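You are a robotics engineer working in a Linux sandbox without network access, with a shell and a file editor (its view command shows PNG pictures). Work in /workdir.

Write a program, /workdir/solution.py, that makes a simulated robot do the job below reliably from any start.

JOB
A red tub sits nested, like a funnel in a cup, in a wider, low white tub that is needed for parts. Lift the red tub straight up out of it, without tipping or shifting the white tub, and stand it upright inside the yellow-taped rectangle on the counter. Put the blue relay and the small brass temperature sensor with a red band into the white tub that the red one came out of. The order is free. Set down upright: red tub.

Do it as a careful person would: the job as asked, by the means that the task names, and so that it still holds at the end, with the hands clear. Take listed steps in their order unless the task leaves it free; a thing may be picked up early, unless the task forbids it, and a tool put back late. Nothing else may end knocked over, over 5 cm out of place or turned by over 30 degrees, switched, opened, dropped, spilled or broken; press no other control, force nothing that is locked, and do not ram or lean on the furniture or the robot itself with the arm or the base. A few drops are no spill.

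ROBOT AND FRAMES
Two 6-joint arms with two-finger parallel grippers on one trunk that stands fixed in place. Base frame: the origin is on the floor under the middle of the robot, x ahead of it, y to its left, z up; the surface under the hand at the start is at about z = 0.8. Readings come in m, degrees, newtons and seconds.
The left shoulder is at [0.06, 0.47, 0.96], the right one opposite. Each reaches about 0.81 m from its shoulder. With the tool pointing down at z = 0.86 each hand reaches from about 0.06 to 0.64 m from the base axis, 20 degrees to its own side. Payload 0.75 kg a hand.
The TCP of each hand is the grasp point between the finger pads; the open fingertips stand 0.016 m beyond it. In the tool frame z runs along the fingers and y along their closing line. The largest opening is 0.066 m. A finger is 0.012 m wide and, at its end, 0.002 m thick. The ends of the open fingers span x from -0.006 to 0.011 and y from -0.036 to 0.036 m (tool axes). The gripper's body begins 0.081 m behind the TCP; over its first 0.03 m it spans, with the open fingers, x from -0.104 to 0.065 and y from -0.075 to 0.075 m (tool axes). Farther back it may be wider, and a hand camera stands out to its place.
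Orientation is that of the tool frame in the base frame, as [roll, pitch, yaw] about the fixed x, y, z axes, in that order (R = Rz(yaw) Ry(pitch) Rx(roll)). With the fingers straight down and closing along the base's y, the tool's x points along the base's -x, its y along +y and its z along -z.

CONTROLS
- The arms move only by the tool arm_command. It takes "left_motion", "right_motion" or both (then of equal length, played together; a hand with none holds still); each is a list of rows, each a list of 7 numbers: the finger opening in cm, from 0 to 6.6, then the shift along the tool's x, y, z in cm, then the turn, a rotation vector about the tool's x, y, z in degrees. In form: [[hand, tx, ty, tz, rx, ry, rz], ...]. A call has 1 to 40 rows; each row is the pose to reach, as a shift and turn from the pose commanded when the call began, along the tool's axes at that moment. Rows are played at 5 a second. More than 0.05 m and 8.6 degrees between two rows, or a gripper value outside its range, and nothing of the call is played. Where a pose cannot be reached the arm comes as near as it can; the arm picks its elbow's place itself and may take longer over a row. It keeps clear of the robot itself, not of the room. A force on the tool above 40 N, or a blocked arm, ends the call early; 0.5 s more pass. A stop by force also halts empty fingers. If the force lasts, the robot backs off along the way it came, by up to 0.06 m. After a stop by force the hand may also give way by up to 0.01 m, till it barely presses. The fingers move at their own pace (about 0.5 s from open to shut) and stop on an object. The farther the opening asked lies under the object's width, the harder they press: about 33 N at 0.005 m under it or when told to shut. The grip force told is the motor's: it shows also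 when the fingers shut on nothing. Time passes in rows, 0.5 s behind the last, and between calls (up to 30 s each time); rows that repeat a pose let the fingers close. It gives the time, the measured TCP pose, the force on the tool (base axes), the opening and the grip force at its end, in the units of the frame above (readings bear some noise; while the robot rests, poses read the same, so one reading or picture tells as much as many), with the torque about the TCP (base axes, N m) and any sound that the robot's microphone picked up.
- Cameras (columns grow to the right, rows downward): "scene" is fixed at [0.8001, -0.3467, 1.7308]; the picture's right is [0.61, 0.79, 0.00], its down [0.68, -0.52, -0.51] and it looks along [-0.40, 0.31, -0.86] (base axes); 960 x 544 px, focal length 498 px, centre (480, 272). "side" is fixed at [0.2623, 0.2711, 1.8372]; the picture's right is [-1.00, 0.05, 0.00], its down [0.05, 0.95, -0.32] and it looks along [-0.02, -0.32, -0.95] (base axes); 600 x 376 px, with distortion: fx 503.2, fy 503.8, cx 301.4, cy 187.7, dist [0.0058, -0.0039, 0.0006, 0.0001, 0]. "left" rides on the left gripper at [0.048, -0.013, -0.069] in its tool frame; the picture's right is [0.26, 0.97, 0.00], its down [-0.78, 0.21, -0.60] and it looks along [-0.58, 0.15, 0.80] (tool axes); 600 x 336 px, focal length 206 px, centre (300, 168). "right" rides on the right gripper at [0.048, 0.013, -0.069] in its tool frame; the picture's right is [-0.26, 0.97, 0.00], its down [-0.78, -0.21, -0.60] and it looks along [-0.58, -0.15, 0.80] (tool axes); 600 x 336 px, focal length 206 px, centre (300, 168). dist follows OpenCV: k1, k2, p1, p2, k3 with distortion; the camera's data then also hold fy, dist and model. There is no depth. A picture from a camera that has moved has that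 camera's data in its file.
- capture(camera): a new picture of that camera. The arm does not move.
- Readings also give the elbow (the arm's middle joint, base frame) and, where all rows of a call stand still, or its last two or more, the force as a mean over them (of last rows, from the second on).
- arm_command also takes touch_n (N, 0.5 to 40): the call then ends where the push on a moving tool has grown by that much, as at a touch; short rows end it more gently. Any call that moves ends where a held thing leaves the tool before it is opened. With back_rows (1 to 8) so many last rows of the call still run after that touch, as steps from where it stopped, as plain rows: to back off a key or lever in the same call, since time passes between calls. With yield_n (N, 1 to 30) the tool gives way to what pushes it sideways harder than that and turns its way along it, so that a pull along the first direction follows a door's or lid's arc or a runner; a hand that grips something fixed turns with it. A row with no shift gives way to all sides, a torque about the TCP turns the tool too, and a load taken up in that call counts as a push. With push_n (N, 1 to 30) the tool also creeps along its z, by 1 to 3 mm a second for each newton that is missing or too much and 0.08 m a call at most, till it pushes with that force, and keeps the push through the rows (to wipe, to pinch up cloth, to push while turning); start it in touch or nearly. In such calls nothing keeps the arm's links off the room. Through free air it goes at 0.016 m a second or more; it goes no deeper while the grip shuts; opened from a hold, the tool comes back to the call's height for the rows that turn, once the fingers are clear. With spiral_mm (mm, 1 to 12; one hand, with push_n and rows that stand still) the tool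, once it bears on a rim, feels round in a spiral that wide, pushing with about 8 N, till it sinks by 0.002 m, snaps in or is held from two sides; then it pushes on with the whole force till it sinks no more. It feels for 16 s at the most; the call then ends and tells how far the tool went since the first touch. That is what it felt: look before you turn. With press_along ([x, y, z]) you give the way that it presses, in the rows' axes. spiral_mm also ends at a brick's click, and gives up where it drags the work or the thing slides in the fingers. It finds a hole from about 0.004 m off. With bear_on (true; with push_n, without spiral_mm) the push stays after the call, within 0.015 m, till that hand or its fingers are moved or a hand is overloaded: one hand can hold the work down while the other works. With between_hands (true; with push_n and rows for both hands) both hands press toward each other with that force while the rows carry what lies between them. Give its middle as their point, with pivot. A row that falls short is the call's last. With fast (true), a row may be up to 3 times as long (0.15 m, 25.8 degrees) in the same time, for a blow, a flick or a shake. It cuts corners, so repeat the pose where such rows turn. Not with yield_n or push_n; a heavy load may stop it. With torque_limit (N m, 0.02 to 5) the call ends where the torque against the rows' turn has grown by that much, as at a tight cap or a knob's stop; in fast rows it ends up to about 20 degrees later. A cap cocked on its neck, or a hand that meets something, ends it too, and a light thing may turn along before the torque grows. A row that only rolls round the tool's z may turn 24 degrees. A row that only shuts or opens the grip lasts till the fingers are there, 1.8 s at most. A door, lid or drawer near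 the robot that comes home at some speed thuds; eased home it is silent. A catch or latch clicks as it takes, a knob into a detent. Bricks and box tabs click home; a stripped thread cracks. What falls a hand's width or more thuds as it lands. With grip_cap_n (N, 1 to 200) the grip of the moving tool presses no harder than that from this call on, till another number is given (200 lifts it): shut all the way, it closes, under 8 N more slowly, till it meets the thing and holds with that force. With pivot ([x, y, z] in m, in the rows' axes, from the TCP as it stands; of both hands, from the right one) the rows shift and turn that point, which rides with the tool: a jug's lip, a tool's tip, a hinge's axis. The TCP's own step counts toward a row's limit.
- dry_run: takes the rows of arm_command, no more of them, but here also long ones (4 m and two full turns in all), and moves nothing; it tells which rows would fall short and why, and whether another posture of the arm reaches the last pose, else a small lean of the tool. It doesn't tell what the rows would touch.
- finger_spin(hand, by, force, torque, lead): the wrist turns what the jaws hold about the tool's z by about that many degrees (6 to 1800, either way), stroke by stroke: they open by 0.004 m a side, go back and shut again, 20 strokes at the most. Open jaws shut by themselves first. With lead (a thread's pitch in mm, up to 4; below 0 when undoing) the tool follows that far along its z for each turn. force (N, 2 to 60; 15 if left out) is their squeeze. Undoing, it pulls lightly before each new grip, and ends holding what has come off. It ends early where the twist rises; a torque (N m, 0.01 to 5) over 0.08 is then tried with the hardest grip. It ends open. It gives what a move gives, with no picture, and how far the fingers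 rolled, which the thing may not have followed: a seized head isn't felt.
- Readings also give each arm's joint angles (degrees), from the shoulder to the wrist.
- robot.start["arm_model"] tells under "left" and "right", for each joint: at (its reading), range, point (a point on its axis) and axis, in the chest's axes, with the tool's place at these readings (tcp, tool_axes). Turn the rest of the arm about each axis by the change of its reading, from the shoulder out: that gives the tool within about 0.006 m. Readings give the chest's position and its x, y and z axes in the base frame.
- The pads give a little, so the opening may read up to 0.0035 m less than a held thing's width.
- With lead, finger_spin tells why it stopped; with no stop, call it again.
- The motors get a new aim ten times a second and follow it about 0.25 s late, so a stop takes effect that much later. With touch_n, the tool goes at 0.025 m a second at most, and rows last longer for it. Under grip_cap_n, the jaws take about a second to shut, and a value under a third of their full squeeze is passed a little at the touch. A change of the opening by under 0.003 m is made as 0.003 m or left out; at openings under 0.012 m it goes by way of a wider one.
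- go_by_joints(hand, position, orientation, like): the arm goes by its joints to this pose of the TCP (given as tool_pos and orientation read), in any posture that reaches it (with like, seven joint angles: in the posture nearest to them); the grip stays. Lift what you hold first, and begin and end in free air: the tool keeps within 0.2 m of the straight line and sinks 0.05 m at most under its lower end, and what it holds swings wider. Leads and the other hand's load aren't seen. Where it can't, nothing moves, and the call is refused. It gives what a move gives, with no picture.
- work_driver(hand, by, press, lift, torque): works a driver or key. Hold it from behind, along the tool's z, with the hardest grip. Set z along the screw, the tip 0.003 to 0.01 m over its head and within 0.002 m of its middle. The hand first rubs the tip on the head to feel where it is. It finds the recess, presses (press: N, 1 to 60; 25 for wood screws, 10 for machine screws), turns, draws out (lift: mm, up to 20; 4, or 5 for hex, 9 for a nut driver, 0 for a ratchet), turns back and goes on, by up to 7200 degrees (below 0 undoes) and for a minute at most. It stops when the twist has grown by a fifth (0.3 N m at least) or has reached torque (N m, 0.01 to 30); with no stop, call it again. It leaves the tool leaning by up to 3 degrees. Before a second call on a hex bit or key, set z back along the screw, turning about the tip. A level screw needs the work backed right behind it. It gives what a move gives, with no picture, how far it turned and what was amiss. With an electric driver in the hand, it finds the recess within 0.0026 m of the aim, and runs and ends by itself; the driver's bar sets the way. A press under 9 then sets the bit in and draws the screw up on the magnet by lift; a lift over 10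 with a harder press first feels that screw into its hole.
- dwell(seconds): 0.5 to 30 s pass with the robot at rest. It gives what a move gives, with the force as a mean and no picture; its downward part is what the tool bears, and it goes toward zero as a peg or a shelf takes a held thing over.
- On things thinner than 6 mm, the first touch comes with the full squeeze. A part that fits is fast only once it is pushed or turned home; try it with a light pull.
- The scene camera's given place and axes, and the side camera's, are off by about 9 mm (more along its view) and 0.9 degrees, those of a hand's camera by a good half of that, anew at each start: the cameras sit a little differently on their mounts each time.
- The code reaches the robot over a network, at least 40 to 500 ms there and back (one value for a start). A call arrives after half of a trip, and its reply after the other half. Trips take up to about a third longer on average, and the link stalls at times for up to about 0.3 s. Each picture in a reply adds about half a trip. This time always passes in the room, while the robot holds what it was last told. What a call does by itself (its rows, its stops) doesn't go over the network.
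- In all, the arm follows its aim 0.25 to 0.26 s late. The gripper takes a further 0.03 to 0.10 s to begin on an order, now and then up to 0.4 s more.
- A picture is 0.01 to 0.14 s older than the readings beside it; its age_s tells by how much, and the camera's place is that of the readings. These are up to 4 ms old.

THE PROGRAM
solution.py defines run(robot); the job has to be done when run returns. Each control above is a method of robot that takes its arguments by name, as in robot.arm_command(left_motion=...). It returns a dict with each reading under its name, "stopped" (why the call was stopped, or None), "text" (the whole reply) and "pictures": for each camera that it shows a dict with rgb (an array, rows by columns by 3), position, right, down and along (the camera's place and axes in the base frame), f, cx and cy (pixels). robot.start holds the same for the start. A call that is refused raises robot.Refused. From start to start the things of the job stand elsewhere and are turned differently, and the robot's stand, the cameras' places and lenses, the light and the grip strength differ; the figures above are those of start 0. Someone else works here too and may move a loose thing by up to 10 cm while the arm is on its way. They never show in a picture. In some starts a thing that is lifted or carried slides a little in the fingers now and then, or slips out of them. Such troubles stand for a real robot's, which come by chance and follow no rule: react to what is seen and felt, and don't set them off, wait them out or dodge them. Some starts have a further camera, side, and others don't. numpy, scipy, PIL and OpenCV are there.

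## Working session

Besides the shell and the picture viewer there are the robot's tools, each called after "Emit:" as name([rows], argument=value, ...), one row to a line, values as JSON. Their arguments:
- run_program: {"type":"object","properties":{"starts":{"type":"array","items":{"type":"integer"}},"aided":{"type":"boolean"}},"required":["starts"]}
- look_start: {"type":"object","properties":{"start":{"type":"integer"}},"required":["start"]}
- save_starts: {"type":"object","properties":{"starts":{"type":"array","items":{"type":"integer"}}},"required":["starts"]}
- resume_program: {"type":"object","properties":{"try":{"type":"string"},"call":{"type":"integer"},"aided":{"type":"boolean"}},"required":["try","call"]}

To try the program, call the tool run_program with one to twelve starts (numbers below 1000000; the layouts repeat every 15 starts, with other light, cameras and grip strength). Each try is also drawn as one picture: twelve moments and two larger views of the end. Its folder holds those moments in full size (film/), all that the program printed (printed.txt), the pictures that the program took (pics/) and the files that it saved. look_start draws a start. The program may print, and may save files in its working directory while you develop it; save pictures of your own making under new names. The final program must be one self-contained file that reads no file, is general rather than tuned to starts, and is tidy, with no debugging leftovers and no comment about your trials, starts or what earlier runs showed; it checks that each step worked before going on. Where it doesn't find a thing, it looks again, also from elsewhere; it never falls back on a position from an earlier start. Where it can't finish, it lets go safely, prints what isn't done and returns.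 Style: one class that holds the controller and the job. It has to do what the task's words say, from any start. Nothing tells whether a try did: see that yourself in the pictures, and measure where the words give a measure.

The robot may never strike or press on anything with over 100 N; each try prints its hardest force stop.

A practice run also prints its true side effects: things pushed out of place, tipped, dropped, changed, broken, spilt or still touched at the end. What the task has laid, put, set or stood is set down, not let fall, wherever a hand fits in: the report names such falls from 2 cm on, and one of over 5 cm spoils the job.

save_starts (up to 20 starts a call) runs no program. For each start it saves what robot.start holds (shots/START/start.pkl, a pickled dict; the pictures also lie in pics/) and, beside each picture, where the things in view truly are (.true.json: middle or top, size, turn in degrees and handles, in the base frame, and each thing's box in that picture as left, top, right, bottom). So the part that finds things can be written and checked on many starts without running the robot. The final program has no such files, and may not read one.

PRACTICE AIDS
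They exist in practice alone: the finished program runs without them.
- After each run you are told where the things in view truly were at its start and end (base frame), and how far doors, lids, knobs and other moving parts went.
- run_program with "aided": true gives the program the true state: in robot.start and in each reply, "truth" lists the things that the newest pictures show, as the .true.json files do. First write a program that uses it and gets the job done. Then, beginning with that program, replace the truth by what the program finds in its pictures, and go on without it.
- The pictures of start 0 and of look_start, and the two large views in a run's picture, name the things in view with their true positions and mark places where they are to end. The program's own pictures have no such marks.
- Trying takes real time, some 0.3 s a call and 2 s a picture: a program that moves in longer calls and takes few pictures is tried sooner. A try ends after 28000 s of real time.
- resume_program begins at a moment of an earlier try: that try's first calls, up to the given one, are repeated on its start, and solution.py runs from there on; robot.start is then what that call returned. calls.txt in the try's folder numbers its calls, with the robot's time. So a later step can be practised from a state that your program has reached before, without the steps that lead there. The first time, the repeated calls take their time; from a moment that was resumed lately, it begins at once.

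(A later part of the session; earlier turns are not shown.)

View /workdir/pics/m0.png

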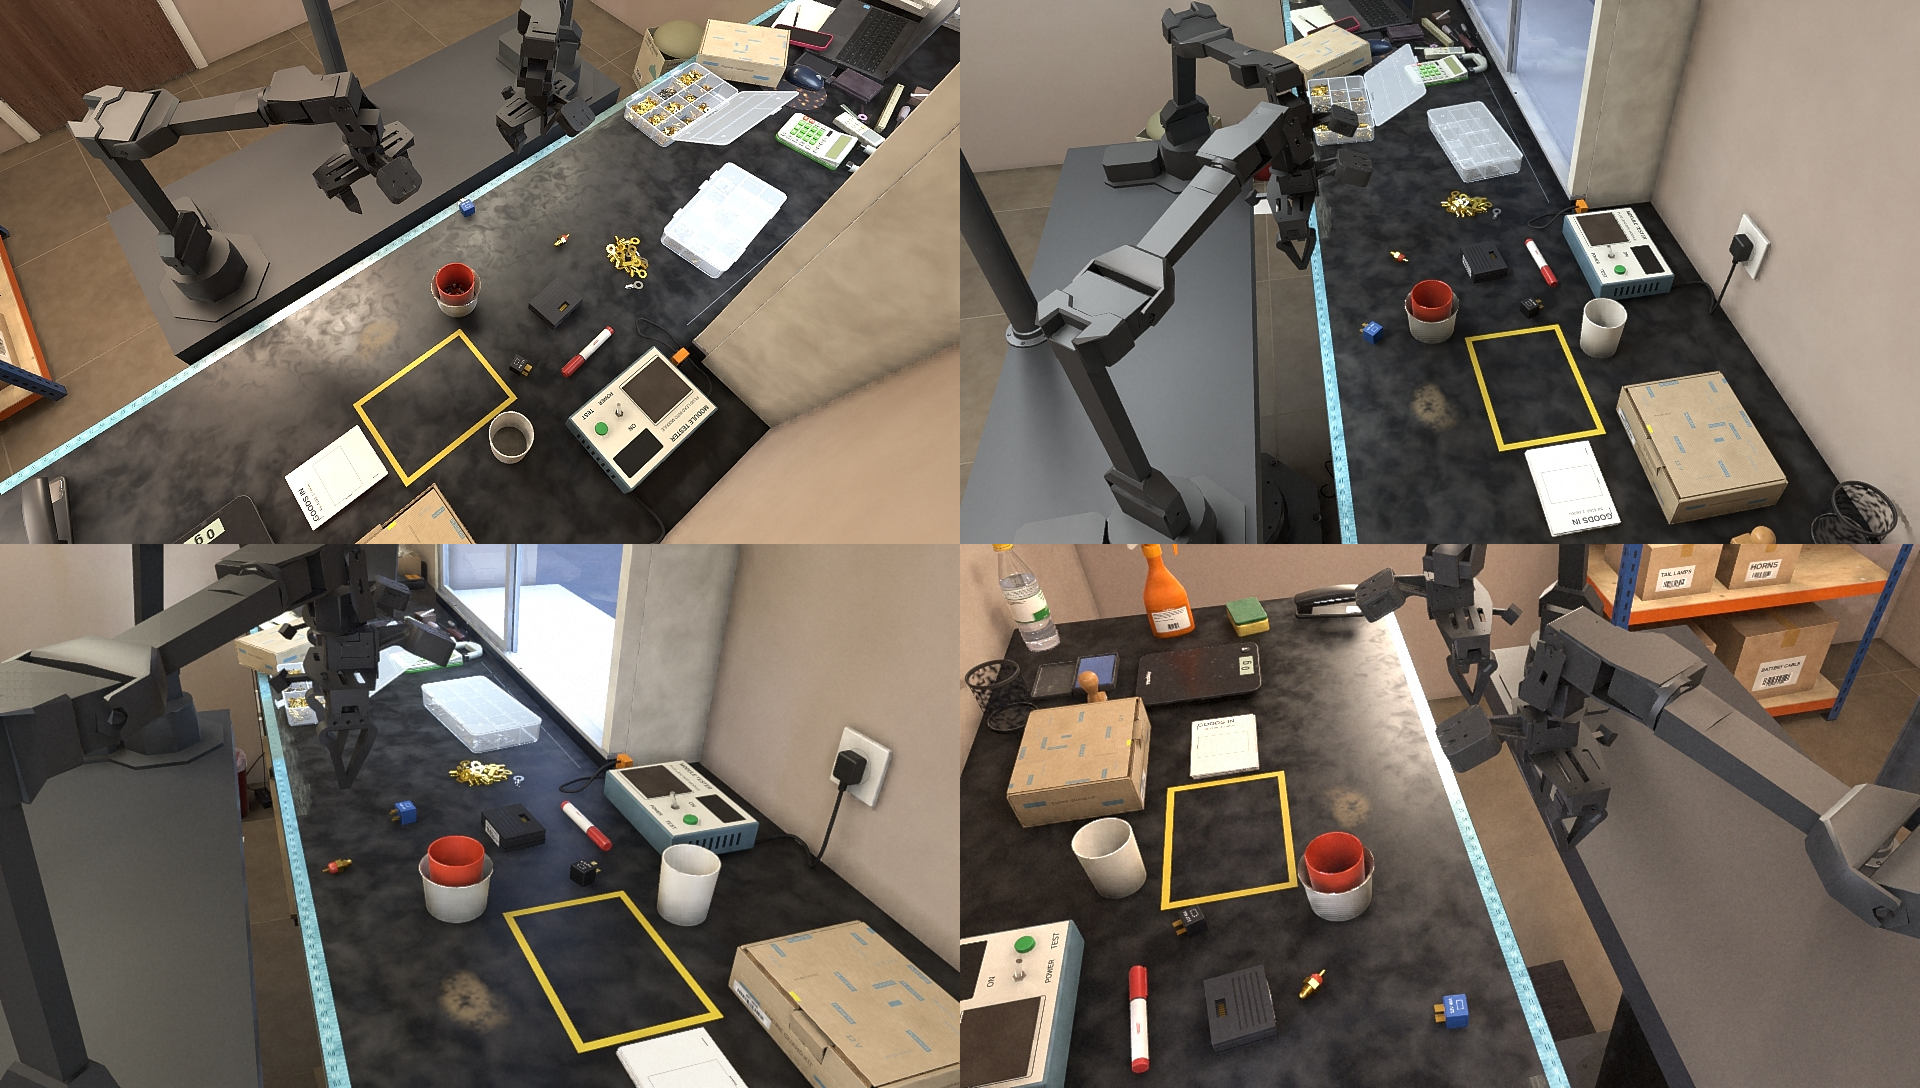

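View /workdir/pics/m1.png

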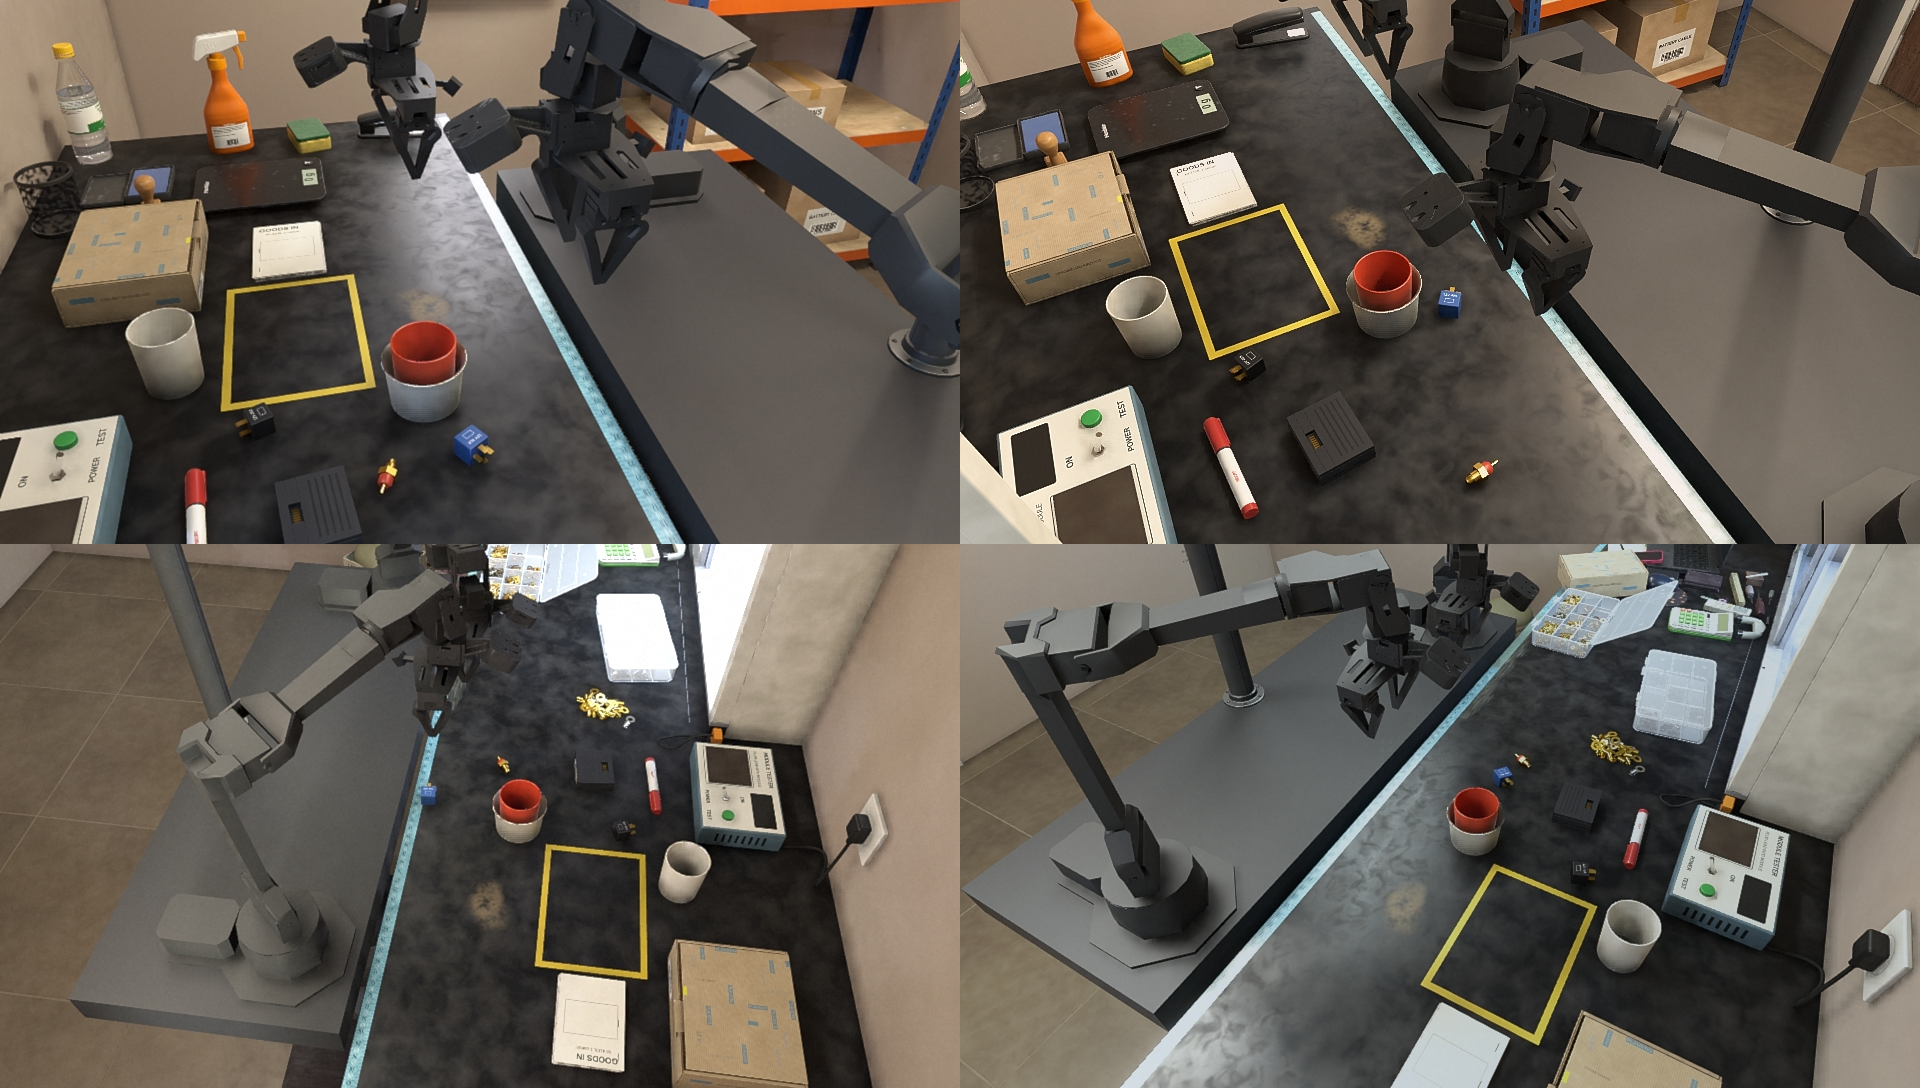

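View /workdir/pics/m2.png

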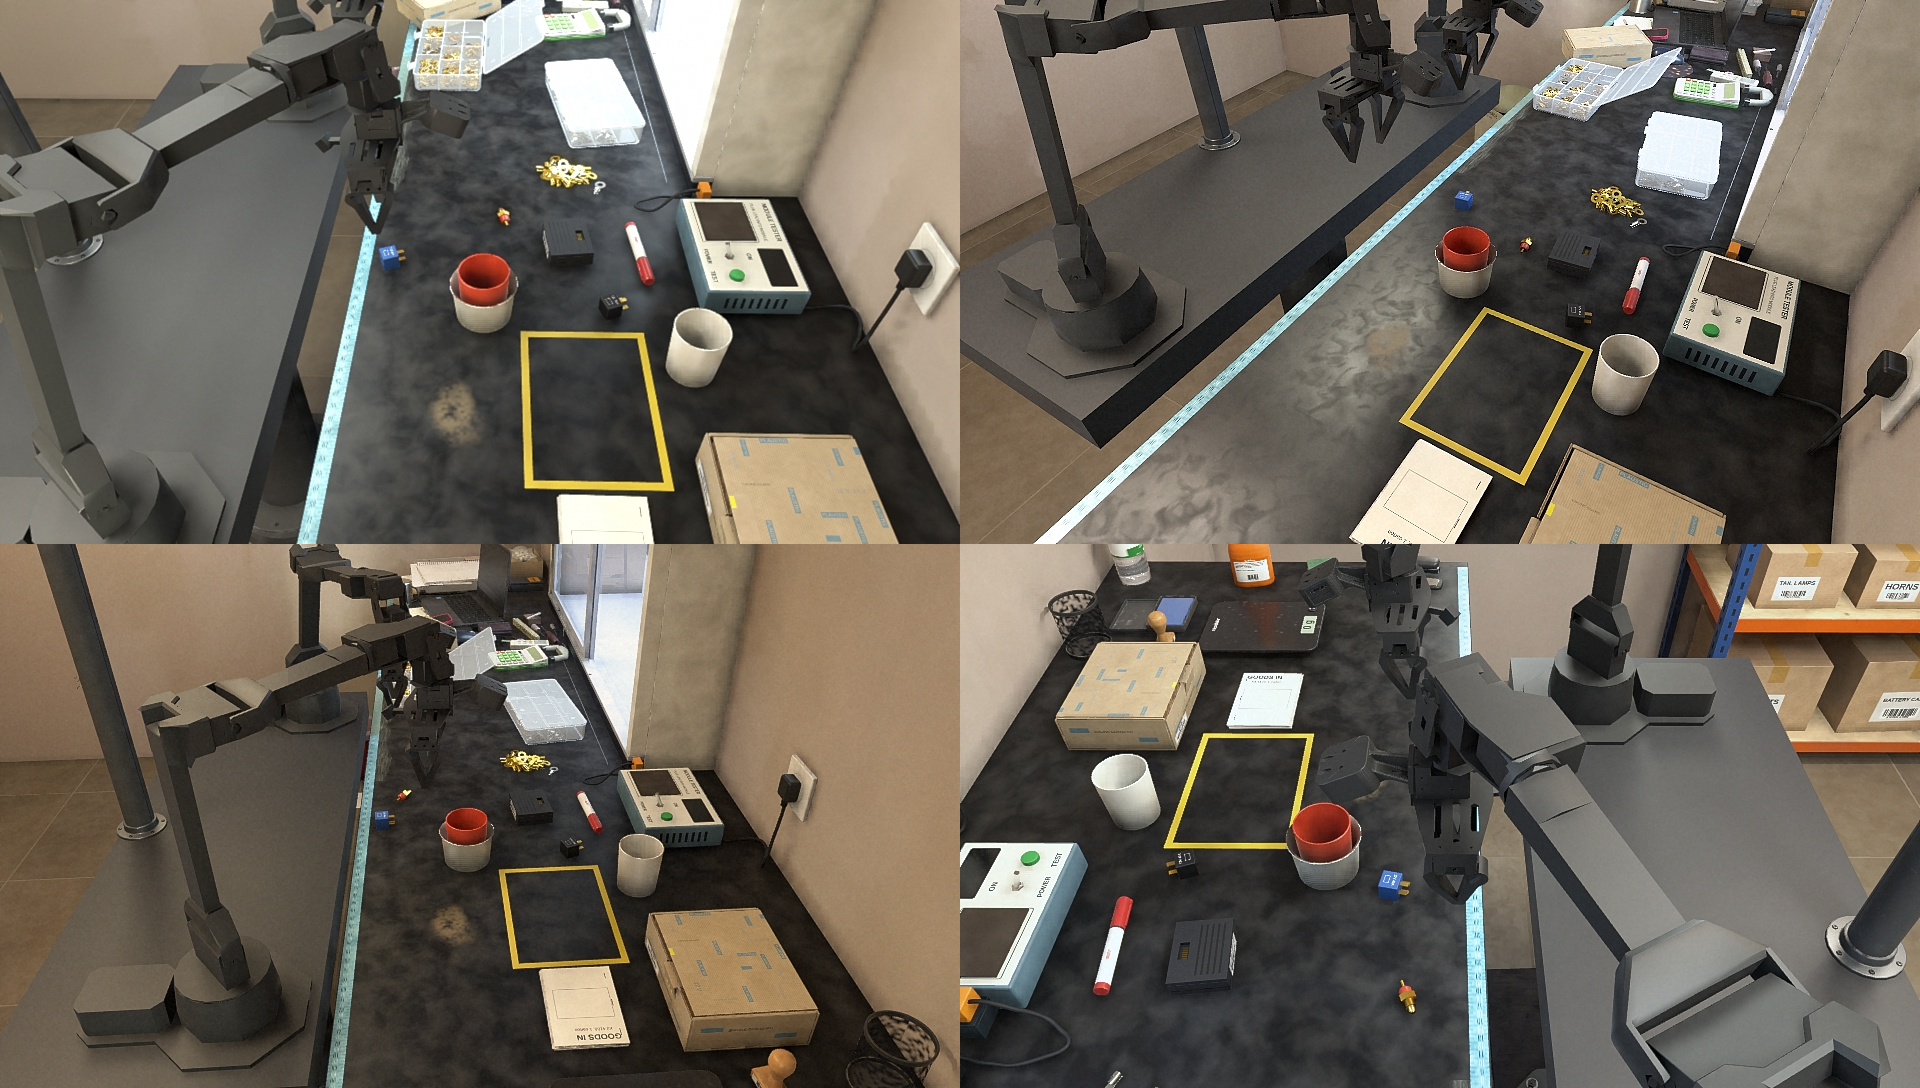

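View /workdir/pics/m3.png

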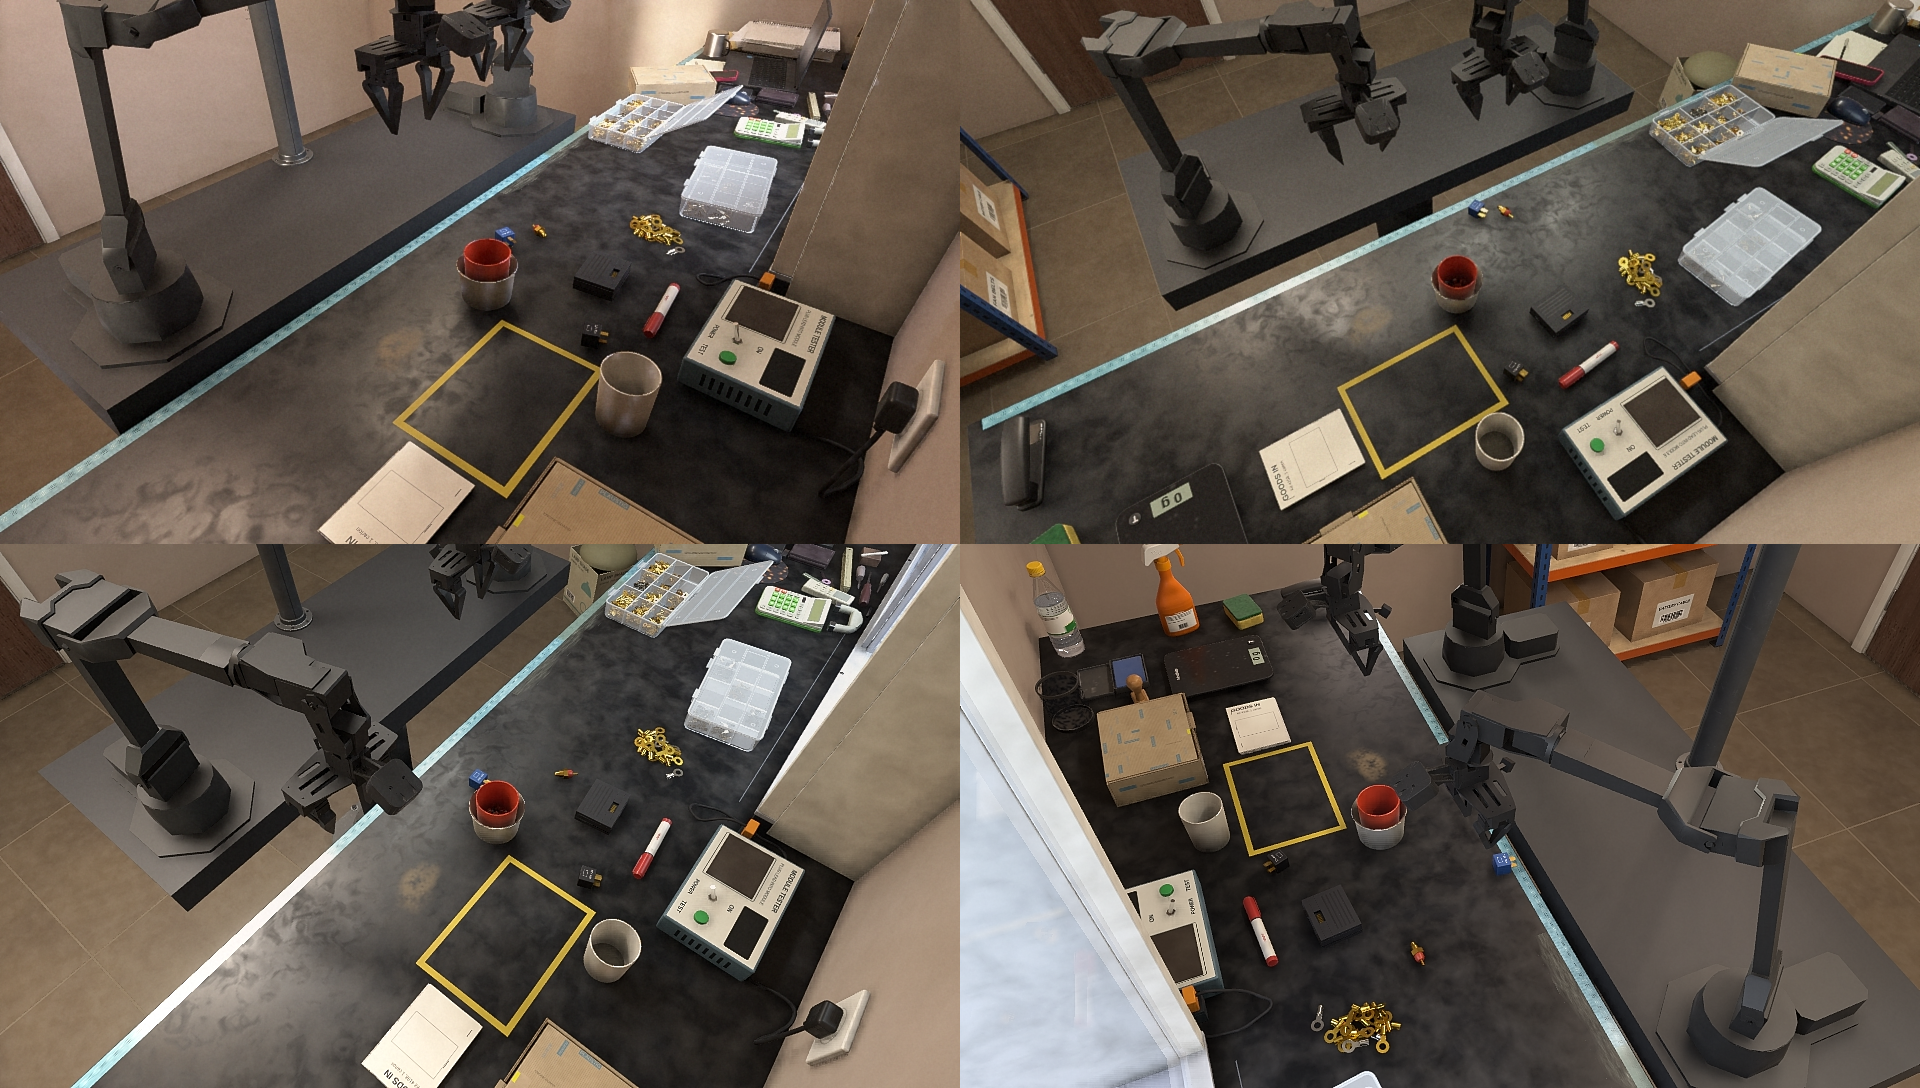

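```bash
cd /workdir; cat > mont2.py <<'E'
import pickle,numpy as np,cv2,sys
rows=[]
for s in [0,2,5,9]:
    p=pickle.load(open(f'shots/{s}/start.pkl','rb'))['pictures']
    rows.append(np.hstack([p['left']['rgb'],p['right']['rgb'],cv2.resize(p['side']['rgb'],(536,336))]))
cv2.imwrite('pics/h.png',np.vstack(rows)[...,::-1])
p=pickle.load(open(f'shots/4/start.pkl','rb'))['pictures']['scene']['rgb']
a=cv2.resize(p[300:520,340:540],None,fx=4,fy=4,interpolation=cv2.INTER_CUBIC)
p=pickle.load(open(f'shots/12/start.pkl','rb'))['pictures']['scene']['rgb']
b=cv2.resize(p[0:147,330:520],(1137,880),interpolation=cv2.INTER_CUBIC)
b=(255*(b/255.)**0.6).astype(np.uint8)
cv2.imwrite('pics/z.png',np.hstack([a,b])[...,::-1])
for s in range(20):
    p=pickle.load(open(f'shots/{s}/start.pkl','rb'))['pictures']['side']
    print(s,p['rgb'].shape,{k:v for k,v in p.items() if k in('position','f','fy','dist','model','cx','cy')})
E
python3 mont2.py
```

```text
0 (376, 600, 3) {'position': array([0.2623, 0.2711, 1.8372]), 'f': 503.2, 'cx': 301.4, 'cy': 187.7, 'fy': 503.8, 'dist': array([ 0.0058, -0.0039,  0.0006,  0.0001,  0.    ]), 'model': 'radial'}
1 (376, 600, 3) {'position': array([0.5277, 0.1575, 1.8306]), 'f': 503.2, 'cx': 301.4, 'cy': 187.7, 'fy': 503.8, 'dist': array([ 0.0058, -0.0039,  0.0006,  0.0001,  0.    ]), 'model': 'radial'}
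2 (376, 600, 3) {'position': array([ 0.2987, -0.157 ,  1.8949]), 'f': 503.2, 'cx': 301.4, 'cy': 187.7, 'fy': 503.8, 'dist': array([ 0.0058, -0.0039,  0.0006,  0.0001,  0.    ]), 'model': 'radial'}
3 (376, 600, 3) {'position': array([ 0.5644, -0.3596,  1.8365]), 'f': 360.8, 'cx': 301.4, 'cy': 187.7, 'fy': 361.2, 'dist': array([ 0.0058, -0.0039,  0.0006,  0.0001,  0.    ]), 'model': 'radial'}
4 (376, 600, 3) {'position': array([ 0.5151, -0.0532,  1.8113]), 'f': 503.2, 'cx': 301.4, 'cy': 187.7, 'fy': 503.8, 'dist': array([ 0.0058, -0.0039,  0.0006,  0.0001,  0.    ]), 'model': 'radial'}
5 (376, 600, 3) {'position': array([ 0.0242, -0.0799,  1.8269]), 'f': 503.2, 'cx': 301.4, 'cy': 187.7, 'fy': 503.8, 'dist': array([ 0.0058, -0.0039,  0.0006,  0.0001,  0.    ]), 'model': 'radial'}
6 (376, 600, 3) {'position': array([ 0.4403, -0.1439,  1.8847]), 'f': 450.8, 'cx': 301.4, 'cy': 187.7, 'fy': 451.3, 'dist': array([ 0.0058, -0.0039,  0.0006,  0.0001,  0.    ]), 'model': 'radial'}
7 (376, 600, 3) {'position': array([ 0.4974, -0.1256,  1.8459]), 'f': 368.9, 'cx': 301.4, 'cy': 187.7, 'fy': 369.4, 'dist': array([ 0.0058, -0.0039,  0.0006,  0.0001,  0.    ]), 'model': 'radial'}
8 (376, 600, 3) {'position': array([ 0.6996, -0.2173,  1.8278]), 'f': 339.4, 'cx': 301.4, 'cy': 187.7, 'fy': 339.8, 'dist': array([ 0.0058, -0.0039,  0.0006,  0.0001,  0.    ]), 'model': 'radial'}
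9 (376, 600, 3) {'position': array([ 0.4855, -0.1612,  1.8687]), 'f': 335.0, 'cx': 301.4, 'cy': 187.7, 'fy': 335.4, 'dist': array([ 0.0058, -0.0039,  0.0006,  0.0001,  0.    ]), 'model': 'radial'}
10 (376, 600, 3) {'position': array([ 0.5675, -0.2822,  1.8488]), 'f': 333.6, 'cx': 301.4, 'cy': 187.7, 'fy': 334.0, 'dist': array([ 0.0058, -0.0039,  0.0006,  0.0001,  0.    ]), 'model': 'radial'}
11 (376, 600, 3) {'position': array([ 0.612 , -0.3346,  1.842 ]), 'f': 328.5, 'cx': 301.4, 'cy': 187.7, 'fy': 328.9, 'dist': array([ 0.0058, -0.0039,  0.0006,  0.0001,  0.    ]), 'model': 'radial'}
12 (376, 600, 3) {'position': array([ 0.5263, -0.0041,  1.8409]), 'f': 503.2, 'cx': 301.4, 'cy': 187.7, 'fy': 503.8, 'dist': array([ 0.0058, -0.0039,  0.0006,  0.0001,  0.    ]), 'model': 'radial'}
13 (376, 600, 3) {'position': array([ 0.5438, -0.3614,  2.2097]), 'f': 471.5, 'cx': 301.4, 'cy': 187.7, 'fy': 472.1, 'dist': array([ 0.0058, -0.0039,  0.0006,  0.0001,  0.    ]), 'model': 'radial'}
14 (376, 600, 3) {'position': array([ 0.2454, -0.1913,  1.8427]), 'f': 503.2, 'cx': 301.4, 'cy': 187.7, 'fy': 503.8, 'dist': array([ 0.0058, -0.0039,  0.0006,  0.0001,  0.    ]), 'model': 'radial'}
15 (376, 600, 3) {'position': array([ 0.4877, -0.1488,  1.8962]), 'f': 331.4, 'cx': 301.4, 'cy': 187.7, 'fy': 331.8, 'dist': array([ 0.0058, -0.0039,  0.0006,  0.0001,  0.    ]), 'model': 'radial'}
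16 (376, 600, 3) {'position': array([ 0.5054, -0.2124,  1.873 ]), 'f': 344.3, 'cx': 301.4, 'cy': 187.7, 'fy': 344.7, 'dist': array([ 0.0058, -0.0039,  0.0006,  0.0001,  0.    ]), 'model': 'radial'}
17 (376, 600, 3) {'position': array([0.5855, 0.1673, 1.8294]), 'f': 503.2, 'cx': 301.4, 'cy': 187.7, 'fy': 503.8, 'dist': array([ 0.0058, -0.0039,  0.0006,  0.0001,  0.    ]), 'model': 'radial'}
18 (376, 600, 3) {'position': array([ 0.7052, -0.268 ,  2.1902]), 'f': 457.9, 'cx': 301.4, 'cy': 187.7, 'fy': 458.4, 'dist': array([ 0.0058, -0.0039,  0.0006,  0.0001,  0.    ]), 'model': 'radial'}
19 (376, 600, 3) {'position': array([ 0.1958, -0.1287,  1.8176]), 'f': 503.2, 'cx': 301.4, 'cy': 187.7, 'fy': 503.8, 'dist': array([ 0.0058, -0.0039,  0.0006,  0.0001,  0.    ]), 'model': 'radial'}
```

View /workdir/pics/h.png

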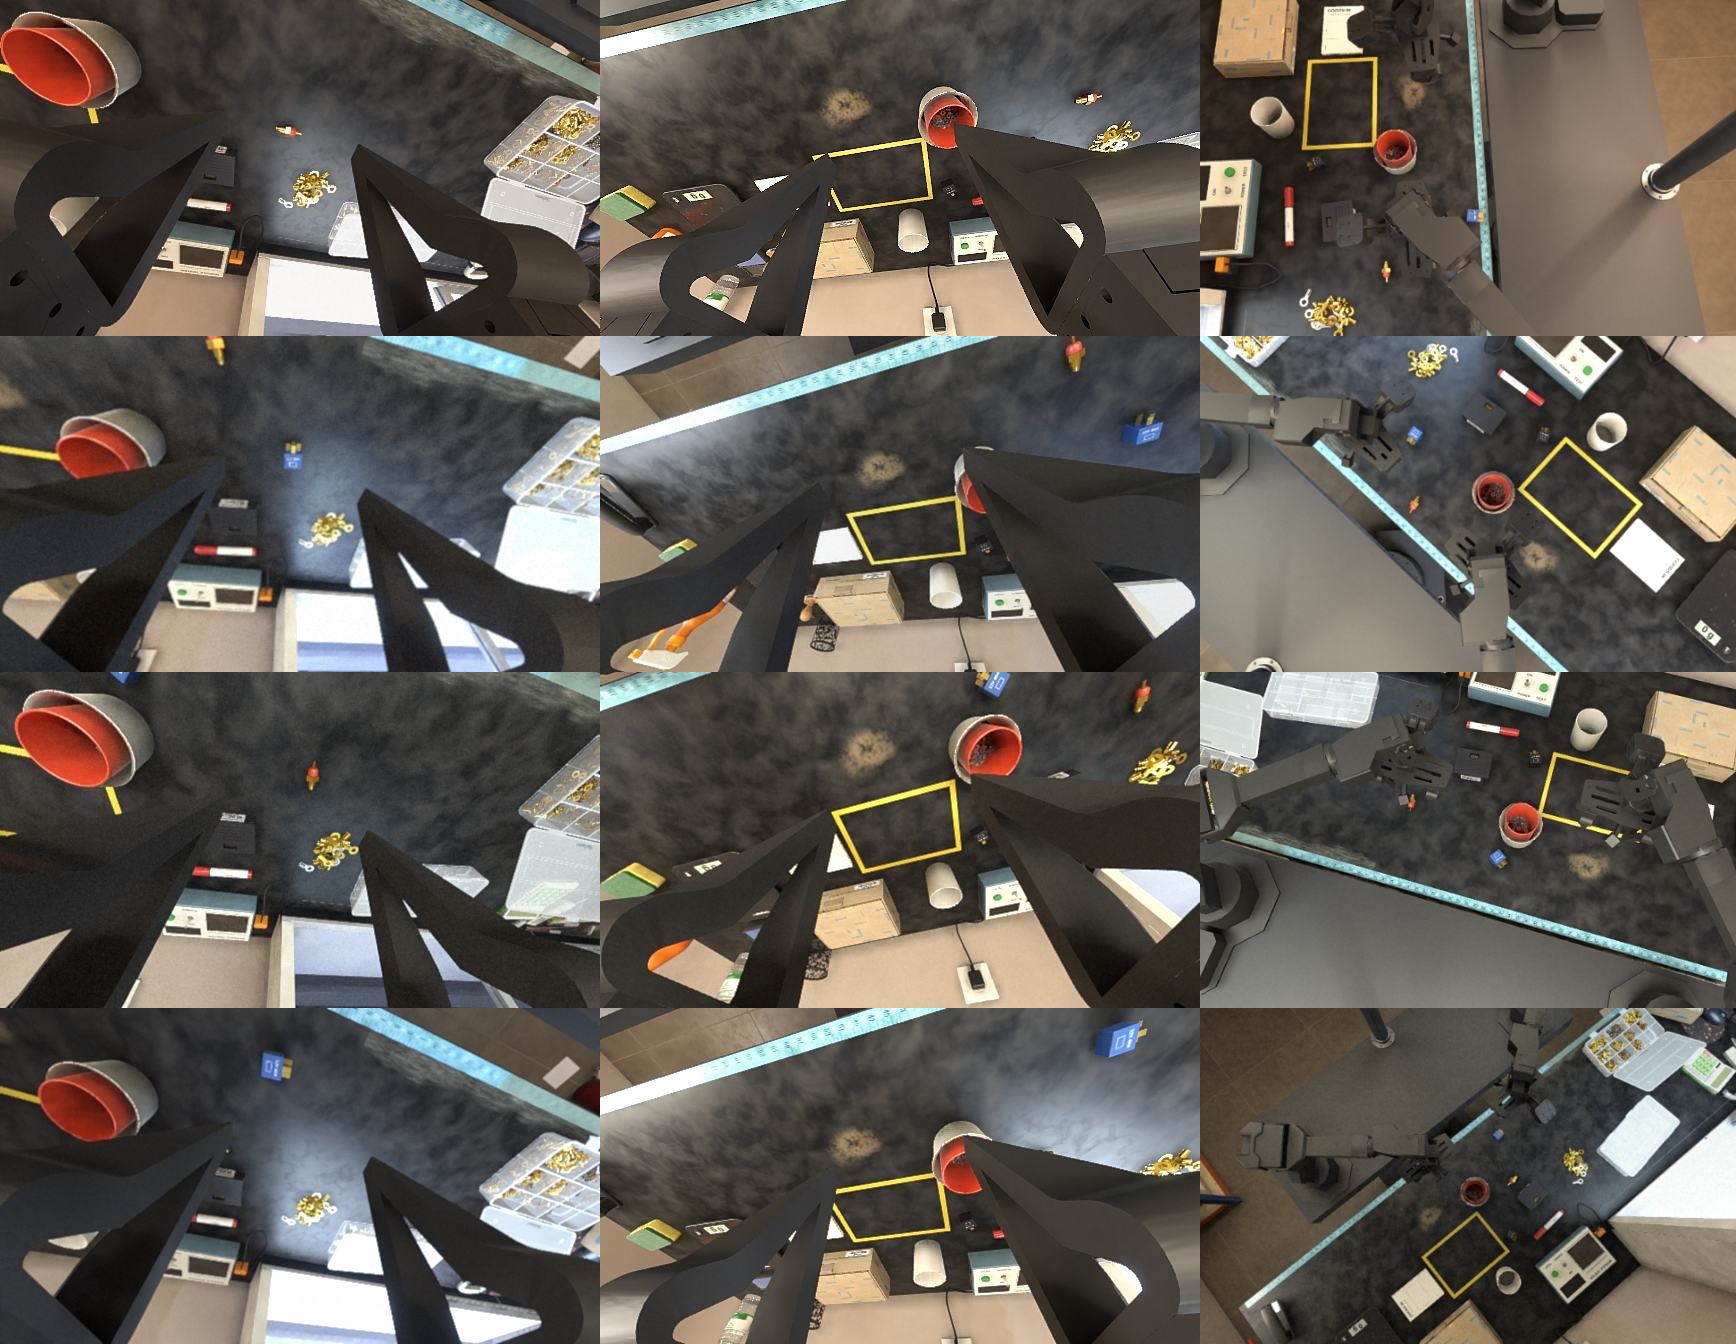

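View /workdir/pics/z.png

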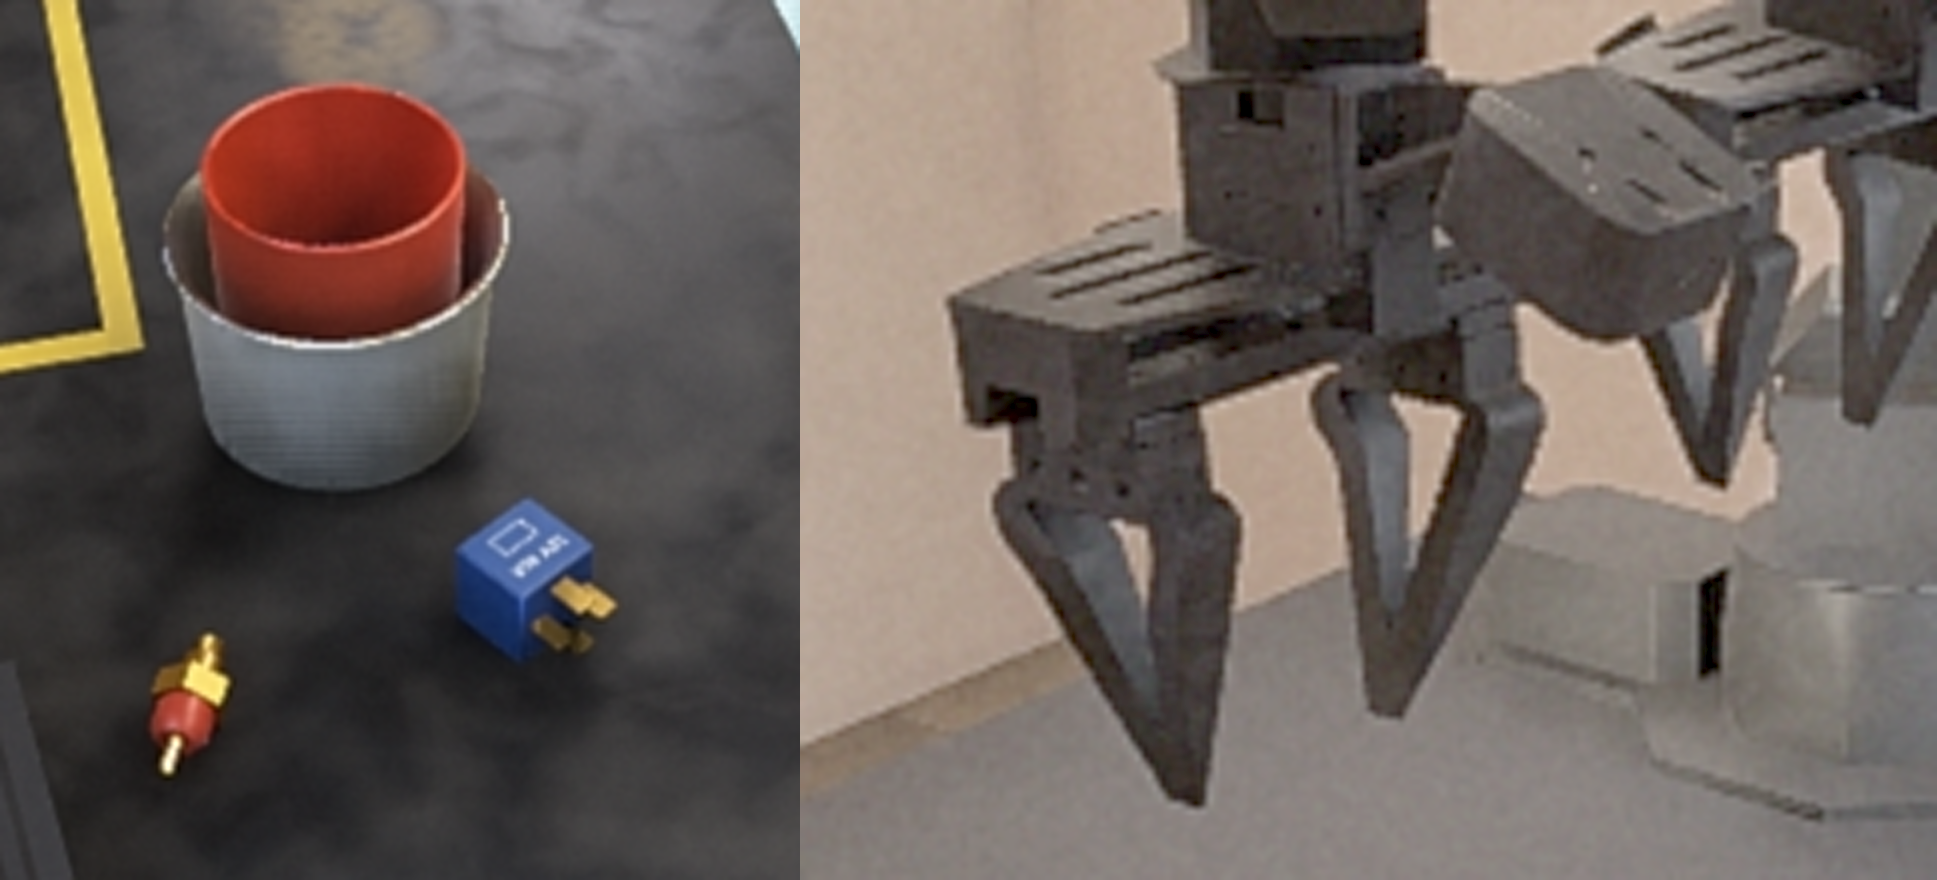

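```bash
mkdir -p /workdir/dev; cd /workdir; cat > dev/base.py <<'E'
import numpy as np, pickle, time
from scipy.spatial.transform import Rotation as Rot
np.set_printoptions(precision=4,suppress=True,linewidth=200)
def down(yaw=0.0):
    return Rot.from_euler('z',yaw,degrees=True).as_matrix()@np.diag([-1.,1,-1])
class B:
    def __init__(s,robot):
        s.r=robot; s.last=robot.start; s.log=[]
        s.cmd={h:s.pose(h) for h in('left','right')}
        s.rec('start',robot.start)
    def rec(s,tag,r):
        d=dict(r); d['tag']=tag; d['cmd']={h:(v[0].copy(),v[1].copy()) for h,v in s.cmd.items()}; s.log.append(d)
        if 'left_tool_pos' in r: s.last=r
    def save(s): pickle.dump(s.log,open('log.pkl','wb'))
    def pose(s,h):
        return np.array(s.last[h+'_tool_pos']),Rot.from_euler('xyz',s.last[h+'_orientation'],degrees=True).as_matrix()
    def show(s,h,tag=''):
        r=s.last; p,R=s.pose(h)
        print(tag,'t',r['time'],'cmd',s.cmd[h][0],'err',np.round((p-s.cmd[h][0])*1000,1),'rot',np.round(Rot.from_matrix(R@s.cmd[h][1].T).as_rotvec(degrees=True),1),'F',r[h+'_contact_force'],'M',r[h+'_moment'],'gap',r[h+'_finger_gap'],r[h+'_grip_force'],r['stopped'])
    def move(s,h,p,R=None,gap=0.066,step=0.03,hold=1,tag='',**kw):
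        p0,R0=s.cmd[h]; p=np.array(p,float); R=R0 if R is None else R
        d=R0.T@(p-p0); w=Rot.from_matrix(R0.T@R).as_rotvec(degrees=True)
        n=int(max(1,np.ceil(np.linalg.norm(d)/step),np.ceil(np.linalg.norm(w)/7)))
        rows=[[gap*100,*(d*100*min(k/n,1)),*(w*min(k/n,1))] for k in range(1,n+1+hold)]
        r=s.r.arm_command(**{h+'_motion':[[float(x) for x in q] for q in rows]},**kw)
        s.cmd[h]=(p,R); s.rec('move '+tag,r); s.show(h,tag); return r
    def cap(s,c,tag=''):
        r=s.r.capture(camera=c); s.rec('cap '+tag,r); return r
    def truth(s,name,r=None):
        r=r or s.r.start
        t=r['truth']; t=t['things'] if isinstance(t,dict) and 'things' in t else t
        return [x for x in t if x['name']==name]
E
cat > dev/e1.py <<'E'
def run(robot):
    b=B(robot)
    try:
        print(type(robot.start['truth']), str(robot.start['truth'])[:600])
        tub=np.array(b.truth('tub of nuts')[0]['centre'])
        h='right'
        r=b.move(h,b.cmd[h][0],tag='null')
        print(r.keys()); print(r['text']); print(r['pictures'].keys())
        r=b.cap(h); print(r.keys()); print(r['text'])
        for z in (1.10,1.02,0.96,0.93):
            b.move(h,[tub[0],tub[1]-0.036,z],down(0),tag='over'); b.cap(h)
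        b.cap('scene')
        for yaw in (45,-45):
            b.move(h,[tub[0],tub[1]-0.036,0.98],down(yaw),tag='over'); b.cap(h)
        b.move(h,[tub[0]+0.14,tub[1]-0.16,1.0],down(0),tag='area'); b.cap(h)
        b.move(h,[tub[0]+0.14,tub[1]-0.16,0.9],down(0),gap=0.03,tag='area'); b.cap(h)
        b.move(h,[tub[0]+0.14,tub[1]-0.16,0.85],down(0),gap=0.0,tag='area'); b.cap(h); b.cap('scene')
        for z in np.arange(0.845,0.79,-0.003):
            b.move(h,[tub[0]+0.14,tub[1]-0.16,z],down(0),gap=0.0,tag='dn',hold=2)
        b.cap(h); b.cap('scene')
        b.move(h,[tub[0]+0.14,tub[1]-0.16,0.86],down(0),gap=0.0,tag='up')
        r=b.move(h,[tub[0]+0.14,tub[1]-0.16,0.79],down(0),gap=0.0,tag='touch',step=0.003,touch_n=3)
        print(r['text'])
        r=b.move(h,b.cmd[h][0],gap=0,tag='null')
        r=b.move(h,b.cmd[h][0]+[0,0,0.05],gap=0,tag='up')
    finally: b.save()
E
cat dev/base.py dev/e1.py > solution.py
```

```text
(no output)
```

Emit:
run_program(starts=[4], aided=true)

```text
start 4: the program ran to its end; ended at 60 s after 47 calls; force stops 0; side effects: none; picture: runs/002_start4/film.png
truly, at the start (base frame, m): tub of nuts middle [0.4, -0.1, 0.846], turned -90.0 degrees; packing area top [0.545, -0.26, 0.8], turned -90.0 degrees; relay middle [0.364, 0.0, 0.813], turned 31.0 degrees; plastic tub middle [0.4, -0.1, 0.833], turned -90.0 degrees; temperature sensor middle [0.462, 0.014, 0.809], turned -25.0 degrees; relay middle [0.595, -0.093, 0.813], turned -70.0 degrees; control module M 52 middle [0.535, 0.05, 0.813], turned -84.0 degrees; goods-in pad middle [0.545, -0.47, 0.804], turned 180.0 degrees; weighing tub middle [0.69, -0.2, 0.843], turned -90.0 degrees; cable lug middle [0.522, 0.229, 0.815], turned 172.0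 degrees; cable lug middle [0.518, 0.239, 0.807], turned 96.0 degrees; mailer tuck flap middle [0.675, -0.449, 0.838], turned to 0.5 degrees (shut -17.0, open 90.0); mailer tab middle [0.672, -0.47, 0.85], turned to 0.0 degrees (shut 0.0, open 150.0); cable lug middle [0.529, 0.236, 0.807], turned 95.0 degrees; cable lug middle [0.51, 0.254, 0.811], turned -95.0 degrees; cable lug middle [0.512, 0.26, 0.808], turned -27.0 degrees
truly, at the end (base frame, m): tub of nuts middle [0.4, -0.1, 0.846], turned -90.0 degrees; packing area top [0.545, -0.26, 0.8], turned -90.0 degrees; relay middle [0.364, 0.0, 0.813], turned 31.0 degrees; plastic tub middle [0.4, -0.1, 0.833], turned -90.0 degrees; temperature sensor middle [0.462, 0.014, 0.809], turned -25.0 degrees; weighing tub middle [0.69, -0.2, 0.843], turned -90.0 degrees; relay middle [0.595, -0.093, 0.813], turned -70.0 degrees; goods-in pad middle [0.545, -0.47, 0.804], turned 180.0 degrees; mailer tuck flap middle [0.675, -0.449, 0.838], turned to 0.5 degrees (shut -17.0, open 90.0); mailer left dust flap middle [0.757, -0.35, 0.844], turned to 0.6 degrees (shut -11.0, open 85.0); mailer tab middle [0.672, -0.47, 0.85], turned to 0.0 degrees (shut 0.0, open 150.0); mailer lid middle [0.758, -0.45, 0.862], turned to -0.0 degrees (shut 0.0, open 125.0); empty mailer middle [0.755, -0.45, 0.831], turned -90.0 degrees; test button middle [0.774, -0.068, 0.855], slid to -0.0 (shut 0.0, open 0.003); control module M 52 middle [0.535, 0.05, 0.813], turned -84.0 degrees; marker pen middle [0.65, 0.03, 0.809], turned -85.0 degrees
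truly, parts that move: mailer tuck flap turns from -17 (shut) to 90 (open) degrees: 0.5 at the start, 0.5 to 0.5 on the way, 0.5 at the end; mailer tab turns from 0 (shut) to 150 (open) degrees: 0 at the start, 0 to 0 on the way, 0 at the end; test button slides from 0 (shut) to 3 (open) mm: -0 at the start, -0 to -0 on the way, -0 at the end; tester power switch turns from 0 (shut) to 44 (open) degrees: 0 at the start, 0 to 0 on the way, 0 at the end; mailer left dust flap turns from -11 (shut) to 85 (open) degrees: 0.6 at the start, 0.6 to 0.6 on the way, 0.6 at the end; mailer lid turns from 0 (shut) to 125 (open) degrees: -0 at the start, -0 to -0 on the way, -0 at the end
25, 0.46, -0.01] gap 0.0 25.4 None
dn t 45.7 cmd [ 0.54  -0.26   0.806] err [ 2.2  2.3 10.8] rot [ 0.3 -0.6  0.2] F [1.2, 0.2, 11.3] M [-0.28, 0.55, 0.02] gap 0.0 26.2 None
dn t 47.1 cmd [ 0.54  -0.26   0.803] err [ 2.4  2.3 13.7] rot [ 0.4 -0.6  0.2] F [3.4, 1.5, 16.5] M [-0.31, 0.71, 0.05] gap 0.0 25.9 None
dn t 48.5 cmd [ 0.54 -0.26  0.8 ] err [ 2.5  2.3 16.6] rot [ 0.4 -0.7  0.2] F [2.9, 1.0, 21.1] M [-0.34, 0.8, 0.01] gap 0.0 25.9 None
dn t 50.0 cmd [ 0.54  -0.26   0.797] err [ 2.5  2.2 19.5] rot [ 0.4 -0.8  0.2] F [2.4, 1.3, 23.6] M [-0.47, 0.91, 0.03] gap 0.0 25.9 None
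dn t 51.4 cmd [ 0.54  -0.26   0.794] err [ 2.5  2.2 22.5] rot [ 0.6 -1.1  0.2] F [0.9, 0.4, 27.2] M [-0.43, 0.92, 0.05] gap 0.0 25.6 None
dn t 52.9 cmd [ 0.54  -0.26   0.791] err [ 2.6  2.2 25.5] rot [ 0.6 -1.1  0.2] F [-1.4, -0.7, 30.4] M [-0.45, 1.01, 0.02] gap 0.0 25.9 None
up t 55.5 cmd [ 0.54 -0.26  0.86] err [ -5.6  -1.9 -18.6] rot [-0.7  2.   0.2] F [-2.8, -0.6, -9.4] M [0.13, -0.43, 0.02] gap 0.0 25.9 None
touch t 56.9 cmd [ 0.54 -0.26  0.79] err [-5.2 -1.7 51.5] rot [-0.6  1.9  0.1] F [-5.0, -2.6, -1.2] M [0.05, -0.4, 0.04] gap 0.0 25.7 stopped in row 2 (right hand): the force on the tool changed by as much as was asked; the commanded pose now lies on the row's line, as far along as the tool got
time: 56.9
left_tool_pos: [0.287, 0.0468, 1.083]
left_orientation: [179.2, -0.3, 179.9]
left_contact_force: [3.5, -6.2, 5.0]
left_moment: [0.24, 0.22, 0.01]
left_finger_gap: 0.0659
left_grip_force: 0.1
left_joint angles: [61.8, 28.8, 0.0, 44.0, 0.0, 108.0, 61.6]
left_elbow: [0.153, 0.297, 1.1938]
right_tool_pos: [0.5348, -0.2617, 0.8415]
right_orientation: [-179.4, -1.9, -179.9]
right_contact_force: [-5.0, -2.6, -1.2]
right_moment: [0.05, -0.4, 0.04]
right_finger_gap: 0.0
right_grip_force: 25.7
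right_joint angles: [23.6, 41.6, 0.0, 68.5, 0.2, 71.8, 23.4]
right_elbow: [0.2831, -0.3719, 1.145]
right joints allow a turn about the tool's z of: [150.0, -190.0]
chest position: [-0.0, 0.0, 0.9601]
chest axes: [[1.0, 0.0, 0.0], [0.0, 1.0, 0.0], [0.0, 0.0, 1.0]]
stopped in row 2 (right hand): the force on the tool changed by as much as was asked; the commanded pose now lies on the row's line, as far along as the tool got
null t 58.2 cmd [ 0.54 -0.26  0.79] err [-5.2 -1.7 51.5] rot [-0.6  1.9  0.1] F [-4.5, -1.6, -1.0] M [0.01, -0.43, -0.01] gap 0.0 25.9 None
up t 59.6 cmd [ 0.54 -0.26  0.84] err [-6.2 -2.  36.8] rot [-1.5  3.8  0.1] F [-0.3, -1.5, -8.1] M [0.09, -0.41, 0.02] gap 0.0 26.0 None
```

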